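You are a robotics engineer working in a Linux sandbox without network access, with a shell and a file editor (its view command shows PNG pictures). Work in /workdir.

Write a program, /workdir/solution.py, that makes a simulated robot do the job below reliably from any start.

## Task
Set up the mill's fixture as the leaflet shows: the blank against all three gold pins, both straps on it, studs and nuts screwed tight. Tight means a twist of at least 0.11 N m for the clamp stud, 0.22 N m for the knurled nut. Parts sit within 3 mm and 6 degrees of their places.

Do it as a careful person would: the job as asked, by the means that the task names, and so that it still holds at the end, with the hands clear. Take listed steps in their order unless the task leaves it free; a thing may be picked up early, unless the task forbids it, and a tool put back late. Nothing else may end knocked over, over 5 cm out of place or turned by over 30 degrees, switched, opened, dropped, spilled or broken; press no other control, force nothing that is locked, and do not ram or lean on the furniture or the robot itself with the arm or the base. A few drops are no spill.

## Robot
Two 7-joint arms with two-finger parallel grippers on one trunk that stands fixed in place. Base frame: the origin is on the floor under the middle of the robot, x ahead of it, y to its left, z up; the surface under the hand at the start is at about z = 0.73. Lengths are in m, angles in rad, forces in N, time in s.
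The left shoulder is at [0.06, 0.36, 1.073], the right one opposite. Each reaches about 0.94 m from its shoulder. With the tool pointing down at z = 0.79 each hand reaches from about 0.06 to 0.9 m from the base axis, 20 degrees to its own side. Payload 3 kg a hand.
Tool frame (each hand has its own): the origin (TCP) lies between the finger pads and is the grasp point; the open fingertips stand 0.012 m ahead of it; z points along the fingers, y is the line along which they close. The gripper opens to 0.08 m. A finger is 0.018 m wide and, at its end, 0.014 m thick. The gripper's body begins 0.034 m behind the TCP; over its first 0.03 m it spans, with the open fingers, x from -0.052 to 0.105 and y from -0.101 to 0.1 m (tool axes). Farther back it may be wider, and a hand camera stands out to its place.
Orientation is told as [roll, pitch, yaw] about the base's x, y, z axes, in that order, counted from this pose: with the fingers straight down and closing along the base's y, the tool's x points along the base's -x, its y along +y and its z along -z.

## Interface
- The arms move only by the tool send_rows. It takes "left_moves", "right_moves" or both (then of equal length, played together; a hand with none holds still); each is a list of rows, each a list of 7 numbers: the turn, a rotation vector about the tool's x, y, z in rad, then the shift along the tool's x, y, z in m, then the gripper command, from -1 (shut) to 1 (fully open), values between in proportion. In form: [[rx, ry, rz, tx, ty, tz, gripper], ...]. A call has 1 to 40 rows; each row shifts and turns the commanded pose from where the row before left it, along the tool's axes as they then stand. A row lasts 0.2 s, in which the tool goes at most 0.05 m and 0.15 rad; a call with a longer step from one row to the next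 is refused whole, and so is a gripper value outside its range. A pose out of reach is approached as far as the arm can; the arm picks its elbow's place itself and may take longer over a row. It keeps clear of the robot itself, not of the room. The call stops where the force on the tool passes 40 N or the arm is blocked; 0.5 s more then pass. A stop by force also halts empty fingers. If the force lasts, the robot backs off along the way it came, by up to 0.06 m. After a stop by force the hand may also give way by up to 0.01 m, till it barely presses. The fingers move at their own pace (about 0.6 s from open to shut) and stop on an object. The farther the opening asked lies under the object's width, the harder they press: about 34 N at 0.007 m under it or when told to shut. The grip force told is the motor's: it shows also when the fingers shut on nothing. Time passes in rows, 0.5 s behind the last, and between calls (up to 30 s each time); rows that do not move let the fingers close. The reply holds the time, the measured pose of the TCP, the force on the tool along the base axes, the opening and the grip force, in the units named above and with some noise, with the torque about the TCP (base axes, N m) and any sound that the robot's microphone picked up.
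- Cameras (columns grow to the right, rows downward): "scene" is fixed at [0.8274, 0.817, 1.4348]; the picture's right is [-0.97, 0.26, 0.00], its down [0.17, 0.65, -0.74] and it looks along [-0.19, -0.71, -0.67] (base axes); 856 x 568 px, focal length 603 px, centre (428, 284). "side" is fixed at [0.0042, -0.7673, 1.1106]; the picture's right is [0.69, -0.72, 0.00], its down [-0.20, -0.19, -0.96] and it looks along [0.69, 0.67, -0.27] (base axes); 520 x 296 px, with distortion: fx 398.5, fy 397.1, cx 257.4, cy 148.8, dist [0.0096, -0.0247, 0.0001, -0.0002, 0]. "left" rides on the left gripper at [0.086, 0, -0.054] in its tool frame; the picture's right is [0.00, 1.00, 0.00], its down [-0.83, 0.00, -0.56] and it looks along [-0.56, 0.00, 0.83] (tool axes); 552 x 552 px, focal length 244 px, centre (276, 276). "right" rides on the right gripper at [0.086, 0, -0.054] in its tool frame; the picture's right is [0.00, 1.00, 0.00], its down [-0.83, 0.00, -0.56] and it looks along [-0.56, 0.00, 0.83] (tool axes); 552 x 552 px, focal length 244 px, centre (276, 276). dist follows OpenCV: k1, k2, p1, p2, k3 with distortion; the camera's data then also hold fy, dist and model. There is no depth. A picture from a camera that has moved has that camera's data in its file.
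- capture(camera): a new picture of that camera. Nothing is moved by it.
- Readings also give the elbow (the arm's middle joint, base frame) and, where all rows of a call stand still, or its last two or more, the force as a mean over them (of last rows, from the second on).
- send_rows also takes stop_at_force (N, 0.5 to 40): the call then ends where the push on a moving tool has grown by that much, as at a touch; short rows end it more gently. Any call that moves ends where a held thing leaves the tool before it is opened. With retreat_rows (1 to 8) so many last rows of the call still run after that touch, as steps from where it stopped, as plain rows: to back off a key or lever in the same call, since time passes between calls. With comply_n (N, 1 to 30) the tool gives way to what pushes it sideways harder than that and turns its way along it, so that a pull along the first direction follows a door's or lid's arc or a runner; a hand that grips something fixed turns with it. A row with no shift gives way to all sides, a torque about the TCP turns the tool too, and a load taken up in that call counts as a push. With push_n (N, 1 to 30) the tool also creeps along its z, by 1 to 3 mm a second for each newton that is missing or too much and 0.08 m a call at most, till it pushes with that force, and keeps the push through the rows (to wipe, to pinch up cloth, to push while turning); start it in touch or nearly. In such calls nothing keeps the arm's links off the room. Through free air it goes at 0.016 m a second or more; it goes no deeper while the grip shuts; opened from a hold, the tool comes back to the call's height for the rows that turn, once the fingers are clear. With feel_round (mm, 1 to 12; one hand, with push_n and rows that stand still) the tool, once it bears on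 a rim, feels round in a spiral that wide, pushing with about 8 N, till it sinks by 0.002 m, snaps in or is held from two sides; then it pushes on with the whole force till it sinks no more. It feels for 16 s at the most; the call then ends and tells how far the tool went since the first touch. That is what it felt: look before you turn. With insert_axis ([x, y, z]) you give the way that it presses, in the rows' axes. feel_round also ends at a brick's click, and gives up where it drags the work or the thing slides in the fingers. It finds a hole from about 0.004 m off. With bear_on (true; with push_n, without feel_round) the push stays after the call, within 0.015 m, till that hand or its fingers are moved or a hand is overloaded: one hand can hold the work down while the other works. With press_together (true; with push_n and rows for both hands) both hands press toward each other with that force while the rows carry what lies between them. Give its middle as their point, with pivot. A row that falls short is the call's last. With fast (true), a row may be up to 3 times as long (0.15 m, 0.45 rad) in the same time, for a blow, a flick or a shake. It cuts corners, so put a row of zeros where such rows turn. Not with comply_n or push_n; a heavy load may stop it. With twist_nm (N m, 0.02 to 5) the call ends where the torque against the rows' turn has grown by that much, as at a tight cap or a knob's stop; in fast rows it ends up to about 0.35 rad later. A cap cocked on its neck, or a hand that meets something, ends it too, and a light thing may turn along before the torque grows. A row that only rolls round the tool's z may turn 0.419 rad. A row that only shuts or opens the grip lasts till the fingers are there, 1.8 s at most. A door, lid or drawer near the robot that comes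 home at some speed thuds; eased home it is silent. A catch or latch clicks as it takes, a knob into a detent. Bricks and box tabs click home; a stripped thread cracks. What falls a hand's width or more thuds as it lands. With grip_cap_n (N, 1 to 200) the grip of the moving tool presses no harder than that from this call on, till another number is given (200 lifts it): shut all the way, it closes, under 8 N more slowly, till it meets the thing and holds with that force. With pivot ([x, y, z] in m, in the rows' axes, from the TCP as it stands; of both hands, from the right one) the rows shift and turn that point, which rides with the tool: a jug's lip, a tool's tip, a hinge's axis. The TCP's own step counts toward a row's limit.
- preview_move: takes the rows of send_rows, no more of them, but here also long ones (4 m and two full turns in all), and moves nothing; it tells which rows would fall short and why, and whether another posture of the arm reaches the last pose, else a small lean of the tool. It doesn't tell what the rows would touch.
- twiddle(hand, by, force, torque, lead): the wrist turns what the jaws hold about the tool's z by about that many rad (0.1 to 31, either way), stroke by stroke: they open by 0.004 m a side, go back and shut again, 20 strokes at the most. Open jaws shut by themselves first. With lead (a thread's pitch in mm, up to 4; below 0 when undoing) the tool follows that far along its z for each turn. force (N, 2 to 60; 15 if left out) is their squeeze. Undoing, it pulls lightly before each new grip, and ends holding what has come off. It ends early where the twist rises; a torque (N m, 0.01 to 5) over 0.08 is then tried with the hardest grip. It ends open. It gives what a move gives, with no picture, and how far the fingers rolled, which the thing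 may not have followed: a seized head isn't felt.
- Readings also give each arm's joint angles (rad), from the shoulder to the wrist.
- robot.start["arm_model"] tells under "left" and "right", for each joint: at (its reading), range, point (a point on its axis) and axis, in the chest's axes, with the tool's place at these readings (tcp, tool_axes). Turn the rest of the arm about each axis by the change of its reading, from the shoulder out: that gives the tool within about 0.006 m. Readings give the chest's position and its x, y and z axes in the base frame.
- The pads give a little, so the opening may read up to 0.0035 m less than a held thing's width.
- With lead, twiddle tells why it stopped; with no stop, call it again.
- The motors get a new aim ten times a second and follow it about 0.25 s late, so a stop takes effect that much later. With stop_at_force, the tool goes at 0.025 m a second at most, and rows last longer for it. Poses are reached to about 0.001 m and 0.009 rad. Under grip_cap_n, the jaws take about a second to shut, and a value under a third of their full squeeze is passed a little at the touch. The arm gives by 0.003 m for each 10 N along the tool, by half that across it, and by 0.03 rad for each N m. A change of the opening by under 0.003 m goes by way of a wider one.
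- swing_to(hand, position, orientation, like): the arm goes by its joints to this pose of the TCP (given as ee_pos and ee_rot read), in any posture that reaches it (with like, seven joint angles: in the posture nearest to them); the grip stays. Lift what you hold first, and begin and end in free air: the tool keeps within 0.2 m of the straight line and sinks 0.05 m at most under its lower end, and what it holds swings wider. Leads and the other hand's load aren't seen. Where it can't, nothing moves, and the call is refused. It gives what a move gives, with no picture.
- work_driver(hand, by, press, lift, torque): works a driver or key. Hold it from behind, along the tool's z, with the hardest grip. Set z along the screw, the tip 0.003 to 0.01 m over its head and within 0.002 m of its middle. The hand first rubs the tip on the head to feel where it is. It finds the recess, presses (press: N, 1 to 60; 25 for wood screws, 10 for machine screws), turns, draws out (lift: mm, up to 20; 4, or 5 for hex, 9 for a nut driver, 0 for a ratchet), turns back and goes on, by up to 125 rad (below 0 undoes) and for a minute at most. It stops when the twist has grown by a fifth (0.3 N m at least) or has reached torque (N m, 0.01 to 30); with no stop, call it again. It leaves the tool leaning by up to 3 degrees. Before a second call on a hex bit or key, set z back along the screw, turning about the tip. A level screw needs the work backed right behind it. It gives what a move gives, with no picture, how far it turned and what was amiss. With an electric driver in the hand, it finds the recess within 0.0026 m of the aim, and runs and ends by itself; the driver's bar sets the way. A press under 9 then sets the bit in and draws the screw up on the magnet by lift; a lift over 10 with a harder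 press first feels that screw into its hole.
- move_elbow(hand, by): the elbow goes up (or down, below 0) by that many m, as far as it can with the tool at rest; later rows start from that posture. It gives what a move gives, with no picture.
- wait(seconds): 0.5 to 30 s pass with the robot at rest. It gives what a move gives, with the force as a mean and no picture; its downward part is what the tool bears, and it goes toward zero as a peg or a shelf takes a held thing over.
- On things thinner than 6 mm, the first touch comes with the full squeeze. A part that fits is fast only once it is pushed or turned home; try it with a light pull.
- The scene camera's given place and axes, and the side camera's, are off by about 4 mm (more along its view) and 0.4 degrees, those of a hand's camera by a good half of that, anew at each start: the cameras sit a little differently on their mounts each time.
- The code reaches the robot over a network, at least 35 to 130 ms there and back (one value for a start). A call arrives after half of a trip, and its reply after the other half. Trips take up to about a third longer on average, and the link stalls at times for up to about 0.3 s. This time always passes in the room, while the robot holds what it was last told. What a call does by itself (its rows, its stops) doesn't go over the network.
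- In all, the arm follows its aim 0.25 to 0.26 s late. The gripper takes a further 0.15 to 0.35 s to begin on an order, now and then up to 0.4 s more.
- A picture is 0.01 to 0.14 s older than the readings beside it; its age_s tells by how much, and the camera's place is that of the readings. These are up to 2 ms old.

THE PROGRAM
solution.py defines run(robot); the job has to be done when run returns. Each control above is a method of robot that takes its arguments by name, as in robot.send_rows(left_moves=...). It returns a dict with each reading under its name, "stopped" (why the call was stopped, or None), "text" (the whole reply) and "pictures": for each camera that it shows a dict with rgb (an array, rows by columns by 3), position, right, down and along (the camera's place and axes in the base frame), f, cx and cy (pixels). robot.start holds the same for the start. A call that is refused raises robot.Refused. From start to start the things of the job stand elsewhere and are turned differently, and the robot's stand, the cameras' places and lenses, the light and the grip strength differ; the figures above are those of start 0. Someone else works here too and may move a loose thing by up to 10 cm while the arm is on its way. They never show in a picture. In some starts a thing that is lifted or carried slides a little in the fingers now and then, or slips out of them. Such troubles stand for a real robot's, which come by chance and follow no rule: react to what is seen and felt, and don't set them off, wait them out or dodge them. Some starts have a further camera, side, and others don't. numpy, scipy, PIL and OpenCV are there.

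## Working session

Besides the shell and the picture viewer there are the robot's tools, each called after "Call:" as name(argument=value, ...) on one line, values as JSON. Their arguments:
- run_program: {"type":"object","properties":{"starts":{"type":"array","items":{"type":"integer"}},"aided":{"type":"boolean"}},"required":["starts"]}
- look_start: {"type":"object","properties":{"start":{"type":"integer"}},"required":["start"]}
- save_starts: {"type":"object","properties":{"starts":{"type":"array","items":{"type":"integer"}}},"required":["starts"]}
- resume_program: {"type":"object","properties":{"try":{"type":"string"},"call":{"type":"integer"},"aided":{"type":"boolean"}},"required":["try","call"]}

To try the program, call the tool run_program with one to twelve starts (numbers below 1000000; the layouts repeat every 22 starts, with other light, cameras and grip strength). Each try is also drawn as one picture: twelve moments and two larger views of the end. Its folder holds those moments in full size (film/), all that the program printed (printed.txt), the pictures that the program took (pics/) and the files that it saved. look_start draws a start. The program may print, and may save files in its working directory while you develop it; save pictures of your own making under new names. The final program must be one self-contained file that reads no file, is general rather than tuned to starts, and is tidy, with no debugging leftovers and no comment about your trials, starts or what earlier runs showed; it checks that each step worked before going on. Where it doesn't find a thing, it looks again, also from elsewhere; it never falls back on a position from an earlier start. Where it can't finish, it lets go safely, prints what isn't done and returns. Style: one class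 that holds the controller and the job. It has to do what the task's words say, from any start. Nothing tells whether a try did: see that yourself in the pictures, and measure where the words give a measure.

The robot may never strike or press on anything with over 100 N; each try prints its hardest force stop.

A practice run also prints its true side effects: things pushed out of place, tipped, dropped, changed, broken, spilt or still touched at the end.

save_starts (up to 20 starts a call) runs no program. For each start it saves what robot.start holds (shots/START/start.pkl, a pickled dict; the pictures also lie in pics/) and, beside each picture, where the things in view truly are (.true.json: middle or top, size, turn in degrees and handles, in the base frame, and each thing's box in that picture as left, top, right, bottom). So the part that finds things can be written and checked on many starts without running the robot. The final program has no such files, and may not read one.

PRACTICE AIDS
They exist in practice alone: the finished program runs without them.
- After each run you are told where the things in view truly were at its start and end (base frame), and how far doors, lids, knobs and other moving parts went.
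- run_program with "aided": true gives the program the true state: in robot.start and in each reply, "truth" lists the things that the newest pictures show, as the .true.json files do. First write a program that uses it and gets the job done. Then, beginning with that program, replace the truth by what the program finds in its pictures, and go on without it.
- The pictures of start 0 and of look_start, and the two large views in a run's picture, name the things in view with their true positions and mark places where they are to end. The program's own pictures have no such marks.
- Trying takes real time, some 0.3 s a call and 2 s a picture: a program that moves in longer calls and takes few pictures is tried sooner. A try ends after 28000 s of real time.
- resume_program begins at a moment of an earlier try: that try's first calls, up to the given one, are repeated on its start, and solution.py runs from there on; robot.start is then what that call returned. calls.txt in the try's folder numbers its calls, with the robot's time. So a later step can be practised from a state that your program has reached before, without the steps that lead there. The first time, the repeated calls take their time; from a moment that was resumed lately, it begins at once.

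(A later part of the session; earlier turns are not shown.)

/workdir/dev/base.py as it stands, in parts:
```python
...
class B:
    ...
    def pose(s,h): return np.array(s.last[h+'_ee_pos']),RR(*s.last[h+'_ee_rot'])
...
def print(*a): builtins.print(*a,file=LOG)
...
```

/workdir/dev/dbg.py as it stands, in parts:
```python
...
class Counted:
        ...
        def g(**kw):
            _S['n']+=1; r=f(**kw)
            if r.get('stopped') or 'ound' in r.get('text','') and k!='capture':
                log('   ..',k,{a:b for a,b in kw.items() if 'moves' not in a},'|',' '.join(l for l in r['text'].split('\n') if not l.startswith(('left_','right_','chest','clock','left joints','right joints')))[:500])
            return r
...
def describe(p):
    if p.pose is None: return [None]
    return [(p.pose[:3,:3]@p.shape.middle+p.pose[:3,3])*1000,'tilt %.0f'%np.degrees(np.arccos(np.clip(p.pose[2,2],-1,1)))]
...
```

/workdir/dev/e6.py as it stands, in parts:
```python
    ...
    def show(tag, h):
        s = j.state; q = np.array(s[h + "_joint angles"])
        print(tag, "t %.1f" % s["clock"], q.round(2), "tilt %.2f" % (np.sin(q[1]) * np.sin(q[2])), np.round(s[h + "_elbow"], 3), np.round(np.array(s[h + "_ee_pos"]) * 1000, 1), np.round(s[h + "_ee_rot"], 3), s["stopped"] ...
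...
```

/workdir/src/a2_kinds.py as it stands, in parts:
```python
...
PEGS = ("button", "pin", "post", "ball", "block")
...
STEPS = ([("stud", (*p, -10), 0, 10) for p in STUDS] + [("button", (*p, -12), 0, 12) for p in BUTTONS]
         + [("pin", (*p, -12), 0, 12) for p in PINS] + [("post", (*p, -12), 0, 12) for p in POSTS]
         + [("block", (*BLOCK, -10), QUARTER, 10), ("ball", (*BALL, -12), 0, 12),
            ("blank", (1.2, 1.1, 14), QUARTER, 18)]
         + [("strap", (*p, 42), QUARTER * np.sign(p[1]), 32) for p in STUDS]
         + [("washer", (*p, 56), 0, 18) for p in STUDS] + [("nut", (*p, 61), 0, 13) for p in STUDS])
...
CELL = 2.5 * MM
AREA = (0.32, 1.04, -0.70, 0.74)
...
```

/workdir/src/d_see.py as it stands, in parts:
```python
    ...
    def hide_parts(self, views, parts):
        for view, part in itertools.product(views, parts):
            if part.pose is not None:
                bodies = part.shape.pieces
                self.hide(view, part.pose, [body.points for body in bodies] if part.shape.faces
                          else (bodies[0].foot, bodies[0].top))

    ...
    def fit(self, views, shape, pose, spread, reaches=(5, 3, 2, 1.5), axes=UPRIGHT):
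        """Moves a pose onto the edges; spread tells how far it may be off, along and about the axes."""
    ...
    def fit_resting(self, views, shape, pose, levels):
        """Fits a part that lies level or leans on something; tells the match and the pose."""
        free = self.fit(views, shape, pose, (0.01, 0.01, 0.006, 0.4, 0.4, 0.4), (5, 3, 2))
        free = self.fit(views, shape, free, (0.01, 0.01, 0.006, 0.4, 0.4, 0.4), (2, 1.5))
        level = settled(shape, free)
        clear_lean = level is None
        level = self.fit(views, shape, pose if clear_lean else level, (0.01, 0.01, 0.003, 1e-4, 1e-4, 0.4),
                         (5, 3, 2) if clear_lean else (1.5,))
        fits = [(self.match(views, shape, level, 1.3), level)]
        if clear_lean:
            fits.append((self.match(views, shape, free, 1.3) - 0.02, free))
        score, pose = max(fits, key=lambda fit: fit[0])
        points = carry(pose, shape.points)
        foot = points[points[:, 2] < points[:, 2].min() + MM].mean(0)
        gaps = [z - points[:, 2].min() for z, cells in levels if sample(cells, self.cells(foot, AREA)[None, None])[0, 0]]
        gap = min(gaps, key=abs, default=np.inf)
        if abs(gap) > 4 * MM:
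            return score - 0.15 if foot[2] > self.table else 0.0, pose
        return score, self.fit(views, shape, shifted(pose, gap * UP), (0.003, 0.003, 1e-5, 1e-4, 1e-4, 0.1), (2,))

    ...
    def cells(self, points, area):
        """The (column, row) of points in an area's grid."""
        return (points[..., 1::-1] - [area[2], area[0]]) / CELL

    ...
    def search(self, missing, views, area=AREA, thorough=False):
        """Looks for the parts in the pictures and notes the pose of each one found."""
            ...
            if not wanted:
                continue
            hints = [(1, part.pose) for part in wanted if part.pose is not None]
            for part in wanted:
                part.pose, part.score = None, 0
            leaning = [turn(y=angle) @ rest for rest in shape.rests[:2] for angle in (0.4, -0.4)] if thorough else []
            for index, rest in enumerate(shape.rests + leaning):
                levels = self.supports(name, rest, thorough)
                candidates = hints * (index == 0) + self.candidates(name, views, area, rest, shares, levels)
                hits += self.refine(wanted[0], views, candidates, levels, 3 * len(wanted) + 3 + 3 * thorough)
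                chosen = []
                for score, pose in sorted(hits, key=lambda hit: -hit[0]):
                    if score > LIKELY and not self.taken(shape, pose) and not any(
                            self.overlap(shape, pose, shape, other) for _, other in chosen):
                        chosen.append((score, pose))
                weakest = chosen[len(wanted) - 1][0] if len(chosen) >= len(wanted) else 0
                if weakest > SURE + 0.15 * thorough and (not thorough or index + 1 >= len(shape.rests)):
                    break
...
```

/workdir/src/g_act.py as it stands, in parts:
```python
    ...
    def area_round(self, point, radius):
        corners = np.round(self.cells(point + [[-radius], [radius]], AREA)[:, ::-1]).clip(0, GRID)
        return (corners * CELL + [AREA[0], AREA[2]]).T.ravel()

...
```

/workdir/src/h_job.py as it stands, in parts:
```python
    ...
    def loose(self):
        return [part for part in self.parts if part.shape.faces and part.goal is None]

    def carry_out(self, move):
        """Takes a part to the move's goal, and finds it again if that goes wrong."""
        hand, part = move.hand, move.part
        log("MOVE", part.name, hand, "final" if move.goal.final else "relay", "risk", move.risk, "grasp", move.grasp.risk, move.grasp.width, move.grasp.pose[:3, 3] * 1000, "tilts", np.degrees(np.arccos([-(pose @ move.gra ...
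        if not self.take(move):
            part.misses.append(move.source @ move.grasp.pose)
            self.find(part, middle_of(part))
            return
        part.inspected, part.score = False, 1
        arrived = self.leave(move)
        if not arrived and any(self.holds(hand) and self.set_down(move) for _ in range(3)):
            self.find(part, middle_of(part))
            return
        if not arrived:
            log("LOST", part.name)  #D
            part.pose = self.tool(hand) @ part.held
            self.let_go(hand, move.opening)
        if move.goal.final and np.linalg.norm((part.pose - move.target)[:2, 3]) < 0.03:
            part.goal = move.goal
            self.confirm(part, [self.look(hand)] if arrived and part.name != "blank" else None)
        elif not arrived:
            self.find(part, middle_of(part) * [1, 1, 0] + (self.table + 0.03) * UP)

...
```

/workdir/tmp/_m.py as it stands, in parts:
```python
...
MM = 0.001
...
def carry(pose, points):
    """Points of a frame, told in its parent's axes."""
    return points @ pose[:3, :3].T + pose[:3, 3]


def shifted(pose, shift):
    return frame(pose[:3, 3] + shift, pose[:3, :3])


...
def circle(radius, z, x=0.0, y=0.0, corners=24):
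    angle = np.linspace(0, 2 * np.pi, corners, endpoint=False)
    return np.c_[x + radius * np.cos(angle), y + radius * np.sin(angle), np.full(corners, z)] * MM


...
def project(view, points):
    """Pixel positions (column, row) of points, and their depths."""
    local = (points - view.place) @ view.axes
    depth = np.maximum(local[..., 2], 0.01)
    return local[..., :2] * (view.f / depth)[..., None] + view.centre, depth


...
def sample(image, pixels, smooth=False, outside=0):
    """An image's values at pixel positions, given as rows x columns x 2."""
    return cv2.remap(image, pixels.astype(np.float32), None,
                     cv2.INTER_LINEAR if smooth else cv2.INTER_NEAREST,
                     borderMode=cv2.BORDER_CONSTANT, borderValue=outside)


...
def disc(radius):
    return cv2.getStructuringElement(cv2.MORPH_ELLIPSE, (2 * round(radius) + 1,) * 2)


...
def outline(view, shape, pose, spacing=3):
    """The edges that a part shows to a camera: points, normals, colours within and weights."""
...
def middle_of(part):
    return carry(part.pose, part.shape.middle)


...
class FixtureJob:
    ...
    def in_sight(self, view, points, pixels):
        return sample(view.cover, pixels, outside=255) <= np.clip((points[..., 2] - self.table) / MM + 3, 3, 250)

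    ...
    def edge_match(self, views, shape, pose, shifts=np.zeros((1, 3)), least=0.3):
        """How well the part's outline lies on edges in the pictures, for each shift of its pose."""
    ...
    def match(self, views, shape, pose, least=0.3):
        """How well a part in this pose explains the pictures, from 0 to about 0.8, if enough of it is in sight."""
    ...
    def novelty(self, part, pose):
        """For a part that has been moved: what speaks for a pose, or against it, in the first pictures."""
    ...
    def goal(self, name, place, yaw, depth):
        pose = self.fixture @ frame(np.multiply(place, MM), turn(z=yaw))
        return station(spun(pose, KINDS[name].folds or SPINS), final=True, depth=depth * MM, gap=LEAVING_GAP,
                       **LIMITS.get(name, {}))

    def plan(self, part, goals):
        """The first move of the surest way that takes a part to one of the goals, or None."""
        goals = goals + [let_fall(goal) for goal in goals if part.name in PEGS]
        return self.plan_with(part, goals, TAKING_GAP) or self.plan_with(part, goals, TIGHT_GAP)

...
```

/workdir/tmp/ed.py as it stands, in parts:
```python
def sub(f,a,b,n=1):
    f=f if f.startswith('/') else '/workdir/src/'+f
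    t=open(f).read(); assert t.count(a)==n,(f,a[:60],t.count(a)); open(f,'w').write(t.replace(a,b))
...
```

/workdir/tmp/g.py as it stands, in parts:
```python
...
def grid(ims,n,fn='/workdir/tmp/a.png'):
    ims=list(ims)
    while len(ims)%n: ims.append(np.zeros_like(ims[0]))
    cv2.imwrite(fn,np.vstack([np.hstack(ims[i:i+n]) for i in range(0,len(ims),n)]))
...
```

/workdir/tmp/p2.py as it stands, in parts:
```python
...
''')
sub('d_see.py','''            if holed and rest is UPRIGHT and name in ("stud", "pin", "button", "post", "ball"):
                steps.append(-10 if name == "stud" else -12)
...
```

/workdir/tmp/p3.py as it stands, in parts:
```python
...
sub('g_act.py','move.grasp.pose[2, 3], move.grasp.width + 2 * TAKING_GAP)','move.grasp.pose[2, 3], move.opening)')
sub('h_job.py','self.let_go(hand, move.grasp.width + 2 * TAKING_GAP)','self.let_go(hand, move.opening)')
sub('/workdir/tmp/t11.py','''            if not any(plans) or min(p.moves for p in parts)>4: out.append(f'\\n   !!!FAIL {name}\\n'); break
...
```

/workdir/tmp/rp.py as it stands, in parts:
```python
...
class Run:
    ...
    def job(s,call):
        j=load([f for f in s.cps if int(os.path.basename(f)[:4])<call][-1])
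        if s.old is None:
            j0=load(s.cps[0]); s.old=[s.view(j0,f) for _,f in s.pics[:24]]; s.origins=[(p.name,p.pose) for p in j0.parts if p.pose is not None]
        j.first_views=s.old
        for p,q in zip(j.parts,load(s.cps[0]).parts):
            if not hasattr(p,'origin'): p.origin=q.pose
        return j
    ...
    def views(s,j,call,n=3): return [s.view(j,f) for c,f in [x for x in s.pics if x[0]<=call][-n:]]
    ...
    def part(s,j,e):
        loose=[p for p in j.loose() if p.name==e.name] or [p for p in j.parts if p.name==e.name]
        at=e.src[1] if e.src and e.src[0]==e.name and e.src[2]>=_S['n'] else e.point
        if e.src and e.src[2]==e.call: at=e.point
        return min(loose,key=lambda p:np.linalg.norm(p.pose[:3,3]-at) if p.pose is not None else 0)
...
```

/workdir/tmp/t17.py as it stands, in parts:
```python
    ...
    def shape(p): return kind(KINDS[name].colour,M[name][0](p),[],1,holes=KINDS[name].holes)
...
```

```bash
cd /workdir/tmp; export OMP_NUM_THREADS=1 OPENBLAS_NUM_THREADS=1; cat t58.py; cat > t66.py <<'EOF'
from rp import *
ims=[]
def crop(v,pt,r,size=260):
    u,d=project(v,np.array(pt)); k=int(r*v.f/d)*2
    return cv2.resize(cv2.getRectSubPix(np.ascontiguousarray(v.rgb[:,:,::-1]),(k,k),tuple(map(float,u))),(size,size),interpolation=cv2.INTER_CUBIC)
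R=Run('027_start113'); 
for call in (215,465):
    j=R.job(call)
    for v in R.views(j,call): ims.append(crop(v,(.665,-.018,.797),.03))
R=Run('027_start116'); 
for call in (119,125):
    j=R.job(call)
    for v in R.views(j,call): ims.append(crop(v,(.722,.2,.745),.12))
g.grid(ims,6)
EOF
python t66.py
```

```text
from rp import *
ims=[]
for a in sys.argv[1:]:
    run,call,*pt=a.split(':'); r=Run(run); e=[e for e in r.events() if e.call==int(call)][0]; j=r.job(e.call-4)
    m=re.search(r'-> \S+ \[([^\]]*)\]',e.line); P=np.array(pt,float)*MM if pt else np.array(m.group(1).split(),float)*MM if m else e.point
    for v in r.views(j,e.call):
        u,d=project(v,P); k=int(v.f/d*.06); im=cv2.resize(cv2.getRectSubPix(v.rgb,(2*k,2*k),tuple(map(float,u)))[::-1,::-1,::-1],(270,270),interpolation=cv2.INTER_CUBIC)
        im=np.ascontiguousarray(im); cv2.putText(im,a[9:],(3,14),0,.45,(0,255,255)); ims.append(im)
g.grid(ims,6)
```

View /workdir/tmp/a.png

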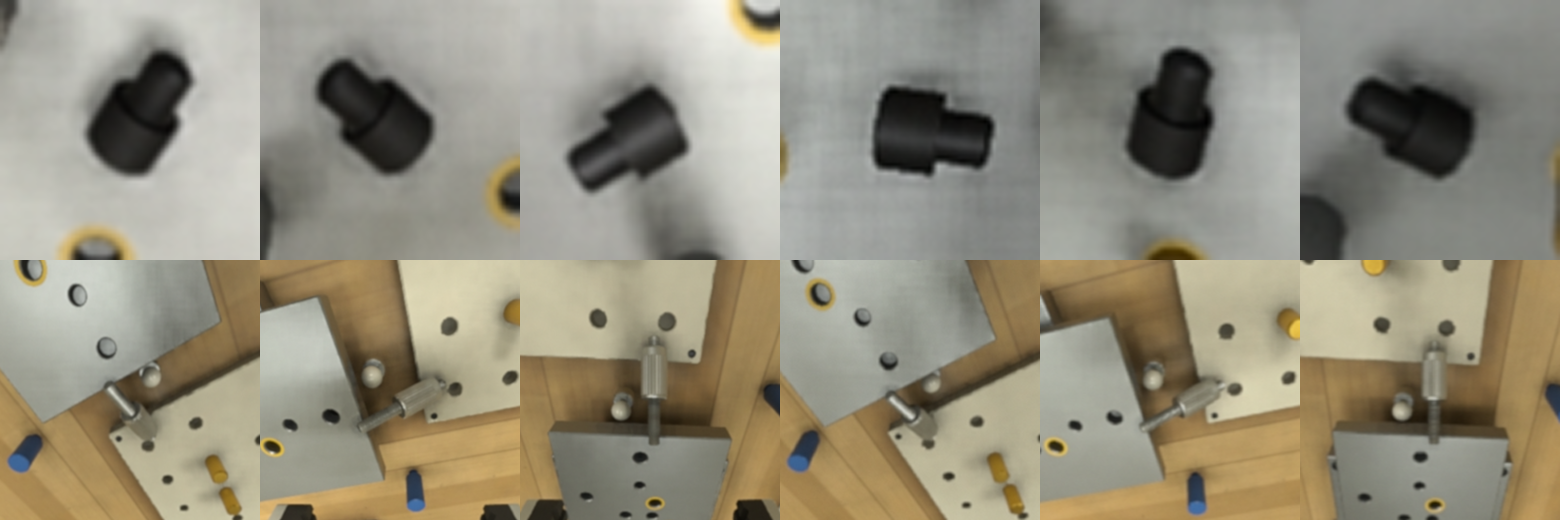

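```bash
cd /workdir/tmp; export OMP_NUM_THREADS=1 OPENBLAS_NUM_THREADS=1; cat t50.py; cat > e.py <<'EOF'
from ed import *
sub('h_job.py','''        if move.goal.final and np.linalg.norm((part.pose - move.target)[:2, 3]) < 0.03:
''','''        over_its_place = part.name not in PEGS and np.linalg.norm((part.pose - move.target)[:2, 3]) < 0.03
        if move.goal.final and (arrived or over_its_place):
''')
sub('d_see.py','''                candidates = hints * (index == 0) + self.candidates(name, views, area, rest, shares, levels)
''','''                overhang = np.ptp(shape.points, axis=0).max() / 2 if index >= len(shape.rests) else 0
                around = [(z, cv2.dilate(cells, disc(overhang / CELL))) for z, cells in levels]
                candidates = hints * (index == 0) + self.candidates(name, views, area, rest, shares, around)
''')
EOF
python e.py; cat > t67.py <<'EOF'
from rp import *
for run,call,name,pt in (('027_start116',119,'stud',(721.89,208.85,761)),('027_start113',215,'button',(671.6,-13,760))):
    R=Run(run); j=R.job(call); views=R.views(j,call); pt=np.array(pt)*MM
    p=[q for q in j.loose() if q.name==name]; p=p[0] if name=='stud' else [q for q in p if q.pose[2,2]<.9][0]
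    p.origin=p.pose if p.origin is None else p.origin; p.pose=None
    j.hide_parts(views,[q for q in j.parts if q is not p]); t=time.time()
    j.search([p],views,j.area_round(pt,.05),thorough=True); print(run,p.score,describe(p),time.time()-t)
    if p.pose is not None:
        p.misses=[]; print(show(j.plan(p,[j.goal(*s) for s in STEPS if s[0]==name][:1])))
EOF
python t67.py
```

```text
from rp import *
for run in sys.argv[1:]:
    r=Run(run); prev=None; T=0
    for e in r.events():
        j=r.job(e.call-4); p=r.part(j,e); views=r.views(j,e.call)
        p.pose=prev[1] if prev and prev[0]==e.name and prev[1] is not None and np.linalg.norm(carry(prev[1],p.shape.middle)-e.point)<.02 else None
        j.hide_parts(views,[q for q in j.parts if q is not p]); t=time.time()
        j.search([p],views,j.area_round(e.point,e.radius),thorough=True); prev=(e.name,p.pose)
        m=re.search(r'-> \S+ \[([^\]]*)\] tilt (\d+)',e.line); T=max(T,time.time()-t)
        if m and p.pose is not None and np.abs(np.array(m.group(1).split(),float)-describe(p)[0]).max()<1.5 and abs(int(m.group(2))-int(describe(p)[1][5:]))<4 and (p.score>.45)==(e.score>.45): continue
        if e.score<.4 and p.score<.4: continue
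        print(run[-7:],e.call,e.name,e.radius,'was %.2f'%e.score,re.sub(r'\.\d*','',e.line.split('->')[1].split('strays')[0])[2:],'| now %.2f'%p.score,*([np.round(describe(p)[0]).astype(int),describe(p)[1]] if p.pose is not None else []),'%.0fs'%(time.time()-t),flush=True)
    print('  ',run,'max %.0fs'%T)
027_start116 0.4053170091621898 [array([724.19, 216.91, 776.07]), 'tilt 59'] 6.885224342346191
stud>RELAY:l 4.3/1.0 w10 t15/45
027_start113 0.8152279485176781 [array([658.26, -18.86, 802.04]), 'tilt 103'] 0.2546861171722412
button>RELAY:l 8.0/1.4 w18 t29/15
```

```bash
cd /workdir/tmp; export OMP_NUM_THREADS=1 OPENBLAS_NUM_THREADS=1; cat >> t67.py <<'EOF'
    if name=='stud':
        sh=p.shape; print('edges',[j.edge_match([v],sh,p.pose)[0] for v in views],'match',[j.match([v],sh,p.pose) for v in views],j.match(views,sh,p.pose,1.3),'nov',j.novelty(p,p.pose),carry(p.pose,sh.points)[:,2].min()-j.table)
        ims=[]
        for v in views:
            u,d=project(v,middle_of(p)); k=int(v.f/d*.06); s=400/(2*k)
            im=cv2.resize(cv2.getRectSubPix(np.ascontiguousarray(v.rgb[:,:,::-1]),(2*k,2*k),tuple(map(float,u))),(400,400),interpolation=cv2.INTER_CUBIC)
            P=outline(v,sh,p.pose,1.5)[0]; q=project(v,P[None])[0]; vis=j.in_sight(v,P[None],q)[0]
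            for a,b in zip((q[0]-u)*s+200,vis): cv2.circle(im,tuple(np.round(a).astype(int)),1,(0,255,0) if b else (0,0,255),-1)
            ims.append(im)
        g.grid(ims,3)
EOF
python t67.py
```

```text
027_start116 0.4053170091621898 [array([724.19, 216.91, 776.07]), 'tilt 59'] 6.890015125274658
stud>RELAY:l 4.3/1.0 w10 t15/45
edges [np.float64(0.31450893004122854), np.float64(0.28781094114381595), np.float64(0.27769758851994464)] match [np.float64(0.31450893004122854), np.float64(0.28781094114381595), np.float64(0.27769758851994464)] 0.2933391532349964 nov 0.12 0.01999985932353676
027_start113 0.8152279485176781 [array([658.26, -18.86, 802.04]), 'tilt 103'] 0.2530398368835449
button>RELAY:l 8.0/1.4 w18 t29/15
```

View /workdir/tmp/a.png

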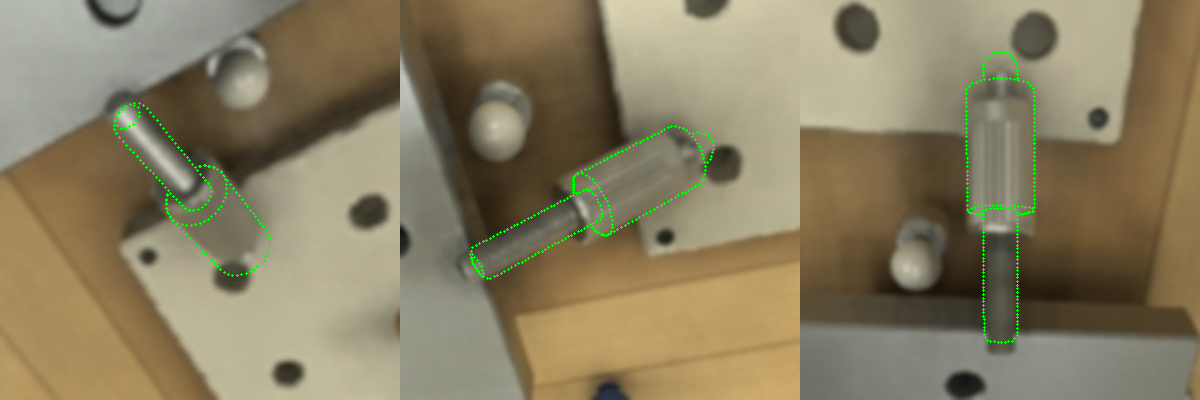

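```bash
cd /workdir/tmp; export OMP_NUM_THREADS=1 OPENBLAS_NUM_THREADS=1; cat > e.py <<'EOF'
from ed import *
sub('d_see.py','''        free = self.fit(views, shape, free, (0.01, 0.01, 0.006, 0.4, 0.4, 0.4), (2, 1.5))
''','''        slides = np.arange(-10, 11)[:, None] * MM * free[:3, np.ptp(shape.points, axis=0).argmax()]
        free = shifted(free, slides[self.edge_match(views, shape, free, slides).argmax()])
        free = self.fit(views, shape, free, (0.01, 0.01, 0.006, 0.4, 0.4, 0.4), (2, 1.5))
''')
sub('d_see.py','''        gaps = [z - points[:, 2].min() for z, cells in levels if sample(cells, self.cells(foot, AREA)[None, None])[0, 0]]
''','''        cell = self.cells(foot, AREA)[None, None]
        gaps = [z - points[:, 2].min() for z, cells in levels if sample(cells, cell)[0, 0]]
''')
EOF
python e.py; python t67.py | cut -c1-200; time python t50.py 027_start112 027_start113 027_start114 027_start119 027_start121 2>&1 | cut -c1-170
```

```text
027_start116 0.5204049916997774 [array([724.71, 211.93, 776.73]), 'tilt 57'] 6.996800899505615
stud>RELAY:l 4.1/0.7 w10 t27/30
edges [np.float64(0.4743194052363675), np.float64(0.40410447954852663), np.float64(0.47644490203004053)] match [np.float64(0.4743194052363675), np.float64(0.40410447954852663), np.float64(0.4764449020
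027_start113 0.8152279485176781 [array([658.26, -18.86, 802.04]), 'tilt 103'] 0.2590188980102539
button>RELAY:l 8.0/1.4 w18 t29/15
   027_start112 max 1s
tart113 194 button 0.035 was 0.88  [ 481 -194   739] tilt 90  | now 0.00 0s
tart113 321 pin 0.035 was 0.80  [ 479 -195  738] tilt 90  | now 0.00 0s
   027_start113 max 1s
tart114 407 ball 0.035 was 0.48  [615 273 759] tilt 90  | now 0.36 [616 273 759] tilt 90 2s
   027_start114 max 12s
tart119 174 button 0.035 was 0.88  [432 238 739] tilt 90  | now 0.00 0s
   027_start119 max 4s
tart121 401 ball 0.035 was 0.51  [509  96 739] tilt 90  | now 0.00 4s
tart121 407 ball 0.16 was 0.45  [509  96 739] tilt 90  | now 0.43 [546  71 760] tilt 90 23s
tart121 505 blank 0.035 was 0.80  [561 -17 814 ] tilt 10  | now 0.31 [570 -34 807] tilt 4 13s
   027_start121 max 86s
real	3m18.033s
user	3m17.387s
sys	0m0.359s
```

```bash
cd /workdir/tmp; export OMP_NUM_THREADS=1 OPENBLAS_NUM_THREADS=1; cp ../src/d_see.py d_new.py; python - <<'EOF'
from ed import *
sub('d_see.py','''        free = shifted(free, slides[self.edge_match(views, shape, free, slides).argmax()])
''','')
sub('d_see.py','rest, shares, around)','rest, shares, levels)')
EOF
python t50.py 027_start113 027_start114 027_start119 027_start121 2>&1 | cut -c1-170; cp d_new.py ../src/d_see.py; grep -E "inspect|FORCED|MOVE|DRAG" ../runs/027_start121/log.txt | sed -n '/FORCED DROP ball/,/MOVE strap/p' | cut -c1-150
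```

```text
tart113 194 button 0.035 was 0.88  [ 481 -194   739] tilt 90  | now 0.00 0s
tart113 321 pin 0.035 was 0.80  [ 479 -195  738] tilt 90  | now 0.00 0s
   027_start113 max 1s
tart114 407 ball 0.035 was 0.48  [615 273 759] tilt 90  | now 0.36 [616 273 759] tilt 90 4s
   027_start114 max 15s
tart119 174 button 0.035 was 0.88  [432 238 739] tilt 90  | now 0.00 0s
tart119 560 washer 0.035 was 0.66  [627 -97 850] tilt 9  | now 0.58 [627 -98 853] tilt 19 1s
   027_start119 max 3s
tart121 286 post 0.035 was 0.92  [567 108 799] tilt 90  | now 0.00 0s
tart121 401 ball 0.035 was 0.51  [509  96 739] tilt 90  | now 0.00 3s
tart121 407 ball 0.16 was 0.45  [509  96 739] tilt 90  | now 0.43 [546  71 760] tilt 90 19s
tart121 505 blank 0.035 was 0.80  [561 -17 814 ] tilt 10  | now 0.32 [575 -43 804] tilt 0 8s
   027_start121 max 38s
 391  840.0  1352   35 FORCED DROP ball row 0 of 26 [507.3  47.  841. ]
 401  859.3  1379   39 inspect ball [508.01  47.25 760.12] 0.05 -> 0.51 [509.99  96.05 739.11] tilt 90 strays []
 407  875.9  1411   52 inspect ball [508.01  47.25 760.12] 0.16 -> 0.45 [509.91  96.25 739.11] tilt 90 strays []
 415  907.8  1433   55 inspect ball [509.91  96.25 739.11] 0.05 -> 0.64 [509.    95.7  739.11] tilt 90 strays []
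 415  907.8  1441   63 DRAG ball ('right', np.float64(3.3521196723603035), 26, array([-73.91,  30.61,   0.  ]), np.False_)
 432  963.8  1476   64 inspect ball [436.18 115.23 740.11] 0.05 -> 0.66 [437.28 125.48 739.1 ] tilt 90 strays []
 432  963.8  1478   66 MOVE ball right relay risk 7.29 grasp 1.40 18 [-10.14   0.    20.72] tilts [16.28 15.  ] from [436.86 100.54 739.1 ] to [425.03
 456 1018.0  1515   68 inspect ball [437.5  195.   739.12] 0.05 -> 0.67 [439.44 198.04 739.11] tilt 90 strays []
 456 1018.0  1516   69 MOVE ball right final risk 3.78 grasp 1.57 18 [ 9.09  0.   23.25] tilts [30.03 60.  ] from [427.2  219.77 739.11] to [562.83  5
 480 1064.5  1550   70 MOVE blank left final risk 1.01 grasp 0.45 50 [ 0.  0. 31.] tilts [0. 0.] from [ 566.56 -231.7   730.12] to [616.06 -18.72 804.
 490 1091.9  1567   71 FORCED DROP blank row 17 of 21 [610.7 -21.9 895.8]
 505 1124.7  1594   76 inspect blank [610.53 -21.86 879.32] 0.05 -> 0.80 [561.68 -17.21 814.7 ] tilt 10 strays []
 511 1142.7  1618   86 inspect blank [610.53 -21.86 879.32] 0.16 -> 0.80 [561.6  -17.05 813.05] tilt 8 strays []
 517 1165.7  1635   90 inspect blank [561.6  -17.05 813.05] 0.05 -> 0.84 [561.79 -16.9  813.05] tilt 8 strays []
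 517 1165.7  1635   90 MOVE blank left final risk 0.84 grasp 0.45 50 [ 1.37  0.   16.43] tilts [12.88 20.  ] from [561.87 -18.85 799.18] to [616.06 -1
 550 1217.8  1687   93 MOVE strap right final risk 1.34 grasp 0.97 30 [ 3.59  0.   18.37] tilts [20. 20.] from [ 458.82 -445.45  730.12] to [614.82  7
```

```bash
cd /workdir/tmp; export OMP_NUM_THREADS=1 OPENBLAS_NUM_THREADS=1; cat t57.py; time python t57.py 2>&1 | cut -c1-200 | tail -30
```

```text
from t5 import *
for s in range(22):
    j=setup(s); t1=time.time(); j.map_table(j.views); j.search(j.parts,j.views); j.map_clutter(j.views)
    old=pickle.load(open(f'found{s}.pkl','rb'))
    w=min((p for p in j.parts if p.shape.faces),key=lambda p:p.score)
    print(s,'%.0fs'%(time.time()-t1),'weakest',w.name,'%.2f'%w.score,*report(j,s),flush=True)
    pickle.dump([(p.name,p.pose,p.score) for p in j.parts],open(f'found{s}.pkl','wb'))
0 18s weakest ball 0.54
1 24s weakest ball 0.46
2 33s weakest ball 0.41
3 15s weakest stud 0.60
4 25s weakest ball 0.42
5 32s weakest ball 0.47 block e[ 1.3 -0.2 -0.7] tilt 0/4 dyaw 1 s0.68
6 14s weakest washer 0.48
7 24s weakest stud 0.54
8 15s weakest block 0.50
9 18s weakest stud 0.59
10 21s weakest stud 0.55
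11 20s weakest stud 0.60
12 20s weakest washer 0.56
13 21s weakest stud 0.55
14 18s weakest ball 0.53 block e[ 0.2 -1.4 -0.1] tilt 0/4 dyaw 1 s0.66
15 16s weakest stud 0.57
16 13s weakest ball 0.57
17 15s weakest ball 0.56
18 19s weakest ball 0.51
19 15s weakest block 0.57
20 12s weakest stud 0.60
21 17s weakest ball 0.53
real	7m24.526s
user	7m23.695s
sys	0m0.458s
```

```bash
cd /workdir/runs; grep -vE "travel|elbow|swung|search|stroke" 027_start114/log.txt | sed -n '/FORCED DROP stud/,/MOVE button/p' | cut -c1-190 | head -50
```

```text
 116  258.3   405   19 FORCED DROP stud row 9 of 26 [733.3 122.  877.2]
 117  259.5   406   20 SET DOWN stud [664.47 107.17 780.17]
 119  263.7   416   20 held stud edges 0.12 0.39 shift [ 3.8  -0.02 13.07] turn 9.72 w 8.80 SLID
 122  265.9   424   20    .. send_rows {'stop_at_force': 14} | stopped in row 2 (left hand): the force on the tool changed by as much as was asked; the commanded pose now lies on the row's l
 122  267.2   424   20 touch 15.34 [ 0.52 -0.52] [0.3, -0.9, 0.5]
 123  284.4   458   20 felt 13.13 [ 1.22 -2.12] [-0.6, 1.4, 6.3]
 126  288.5   471   20 held stud edges 0.23 0.55 shift [-7.88 -0.02  7.05] turn 8.33 w 9.00 SLID
 129  292.2   480   20 touch -2.14 [-0.26 -0.39] [-0.3, 0.8, 5.6]
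 137  311.1   515   25 inspect stud [664.47 107.17 822.17] 0.05 -> 0.65 [663.89 108.37 822.17] tilt 0 strays []
 137  311.1   515   25 MOVE stud left final risk 0.01 grasp 0.01 10 [ 0.  0. 69.] tilts [0. 0.] from [663.89 108.37 780.17] to [ 664.68 -112.83  780.17] shift [0. 0. 0.]
 139  319.2   525   25 hover stud score 0.54 moved [ 0.09  0.04 -0.  ] 0.10
 141  322.5   529   25 down [0.02 1.49 0.03] [-0.3, 0.1, -0.2]
 142  323.5   531   25 gripped 9.20 10 [0.4, 1.0, 0.4] 34.00
 143  325.3   535   25 lifted 9.00 [-0.3, 0.4, -1.4]
 145  330.8   550   25 held stud edges 0.24 0.55 shift [ 4.17  0.03 13.25] turn 5.31 w 9.00 SLID
 145  330.8   550   25 SET DOWN stud [664.47 107.17 780.17]
 147  337.3   569   25 held stud edges 0.42 0.42 shift [ 0.21 -0.02  0.21] turn 0.06 w 9.00 
 150  339.6   577   25    .. send_rows {'stop_at_force': 14} | stopped in row 2 (left hand): the force on the tool changed by as much as was asked; the commanded pose now lies on the row's l
 150  341.3   577   25 touch 5.08 [ 0.94 -0.89] [1.0, 1.1, -0.3]
 151  358.5   615   25 felt 2.36 [2.44 0.11] [-3.5, 0.6, 6.0]
 159  377.6   648   30 inspect stud [664.47 107.17 822.17] 0.05 -> 0.66 [665.31 106.5  822.17] tilt 0 strays []
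 159  377.6   648   30 MOVE stud left final risk 0.01 grasp 0.01 10 [ 0.  0. 69.] tilts [0. 0.] from [665.31 106.5  780.17] to [ 664.68 -112.83  780.17] shift [0. 0. 0.]
 161  385.4   657   30 hover stud score 0.51 moved [ 0.11  0.21 -0.  ] 0.24
 163  388.7   662   30 down [-0.83  0.79 -0.47] [0.1, 0.6, 0.2]
 164  389.9   664   30 gripped 9.30 10 [0.2, -0.3, -0.7] 33.30
 165  391.7   667   30 lifted 9.30 [0.3, 0.4, -1.5]
 167  397.5   682   30 held stud edges 0.57 0.70 shift [-0.23  0.04  0.49] turn 0.81 w 9.30 
 170  399.7   690   30    .. send_rows {'stop_at_force': 4} | stopped in row 2 (left hand): the force on the tool changed by as much as was asked; the commanded pose now lies on the row's li
 170  401.0   690   30 touch 9.88 [ 0.39 -0.8 ] [-0.3, -0.2, -0.4]
 171  409.2   709   30 started pos [ 665.8 -113.7  856.8] q7 -3.12 F [2.9, -3.6, 3.6] T [0.07, 0.07, 0.01] w 9.3 grip 33.80 None
 172  410.8   711   30 pulled pos [ 665.8 -113.8  856.9] q7 -3.12 F [3.0, -2.8, -7.0] T [-0.04, -0.09, 0.01] w 9.3 grip 33.80 None
 207  486.5   848   31    .. send_rows {'twist_nm': 0.09} | stopped in row 12 (left hand): the torque grew by the amount asked; the commanded pose is now the measured one
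 211  496.1   861   31    .. send_rows {'stop_at_force': 4} | stopped in row 1 (left hand): the force on the tool changed by as much as was asked; the commanded pose now lies on the row's li
 213  499.9   864   31 knurl pos [ 664.9 -113.1  831. ] q7 1.97 F [-1.8, 0.6, 0.9] T [0.01, 0.09, -0.03] w 18.9 grip 34.40 None
 217  516.8   892   31 placed stud 1 edges [0.57 0.48 0.25] off [0.17 0.05 0.46] -0.00
 217  516.8   892   31 MOVE button left final risk 0.78 grasp 0.38 18 [ 0.   0.  29.5] tilts [0. 0.] from [708.28 165.06 730.17] to [678.55  27.98 778.17] shift [0. 0. 0.]
```

```bash
cd /workdir; ls; ls dev; wc -l src/*; cat tmp/build.py
```

```text
dev
pics
runs
shots
solution.py
src
start0
tmp
__pycache__
base.py
dbg.py
e1.py
e2.py
e3.py
e4.py
e5.py
e6.py
resume.txt
stress.txt
   116 src/a2_kinds.py
   125 src/a_head.py
   100 src/b2_grasp.py
   163 src/b_hand.py
   103 src/c_cal.py
   375 src/d_see.py
   198 src/e_plan.py
   208 src/f_arm.py
   380 src/g_act.py
    93 src/h_job.py
  1861 total
import sys; sys.path.insert(0,'/workdir/tmp'); import mk
a=sys.argv[1] if len(sys.argv)>1 else ''
t=mk.text(a!='final')
if a and a!='final': t+=open(f'/workdir/dev/{a}.py').read()
open('/workdir/solution.py','w').write(t); compile(t,'s','exec'); print(len(t.splitlines()),'lines')
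```

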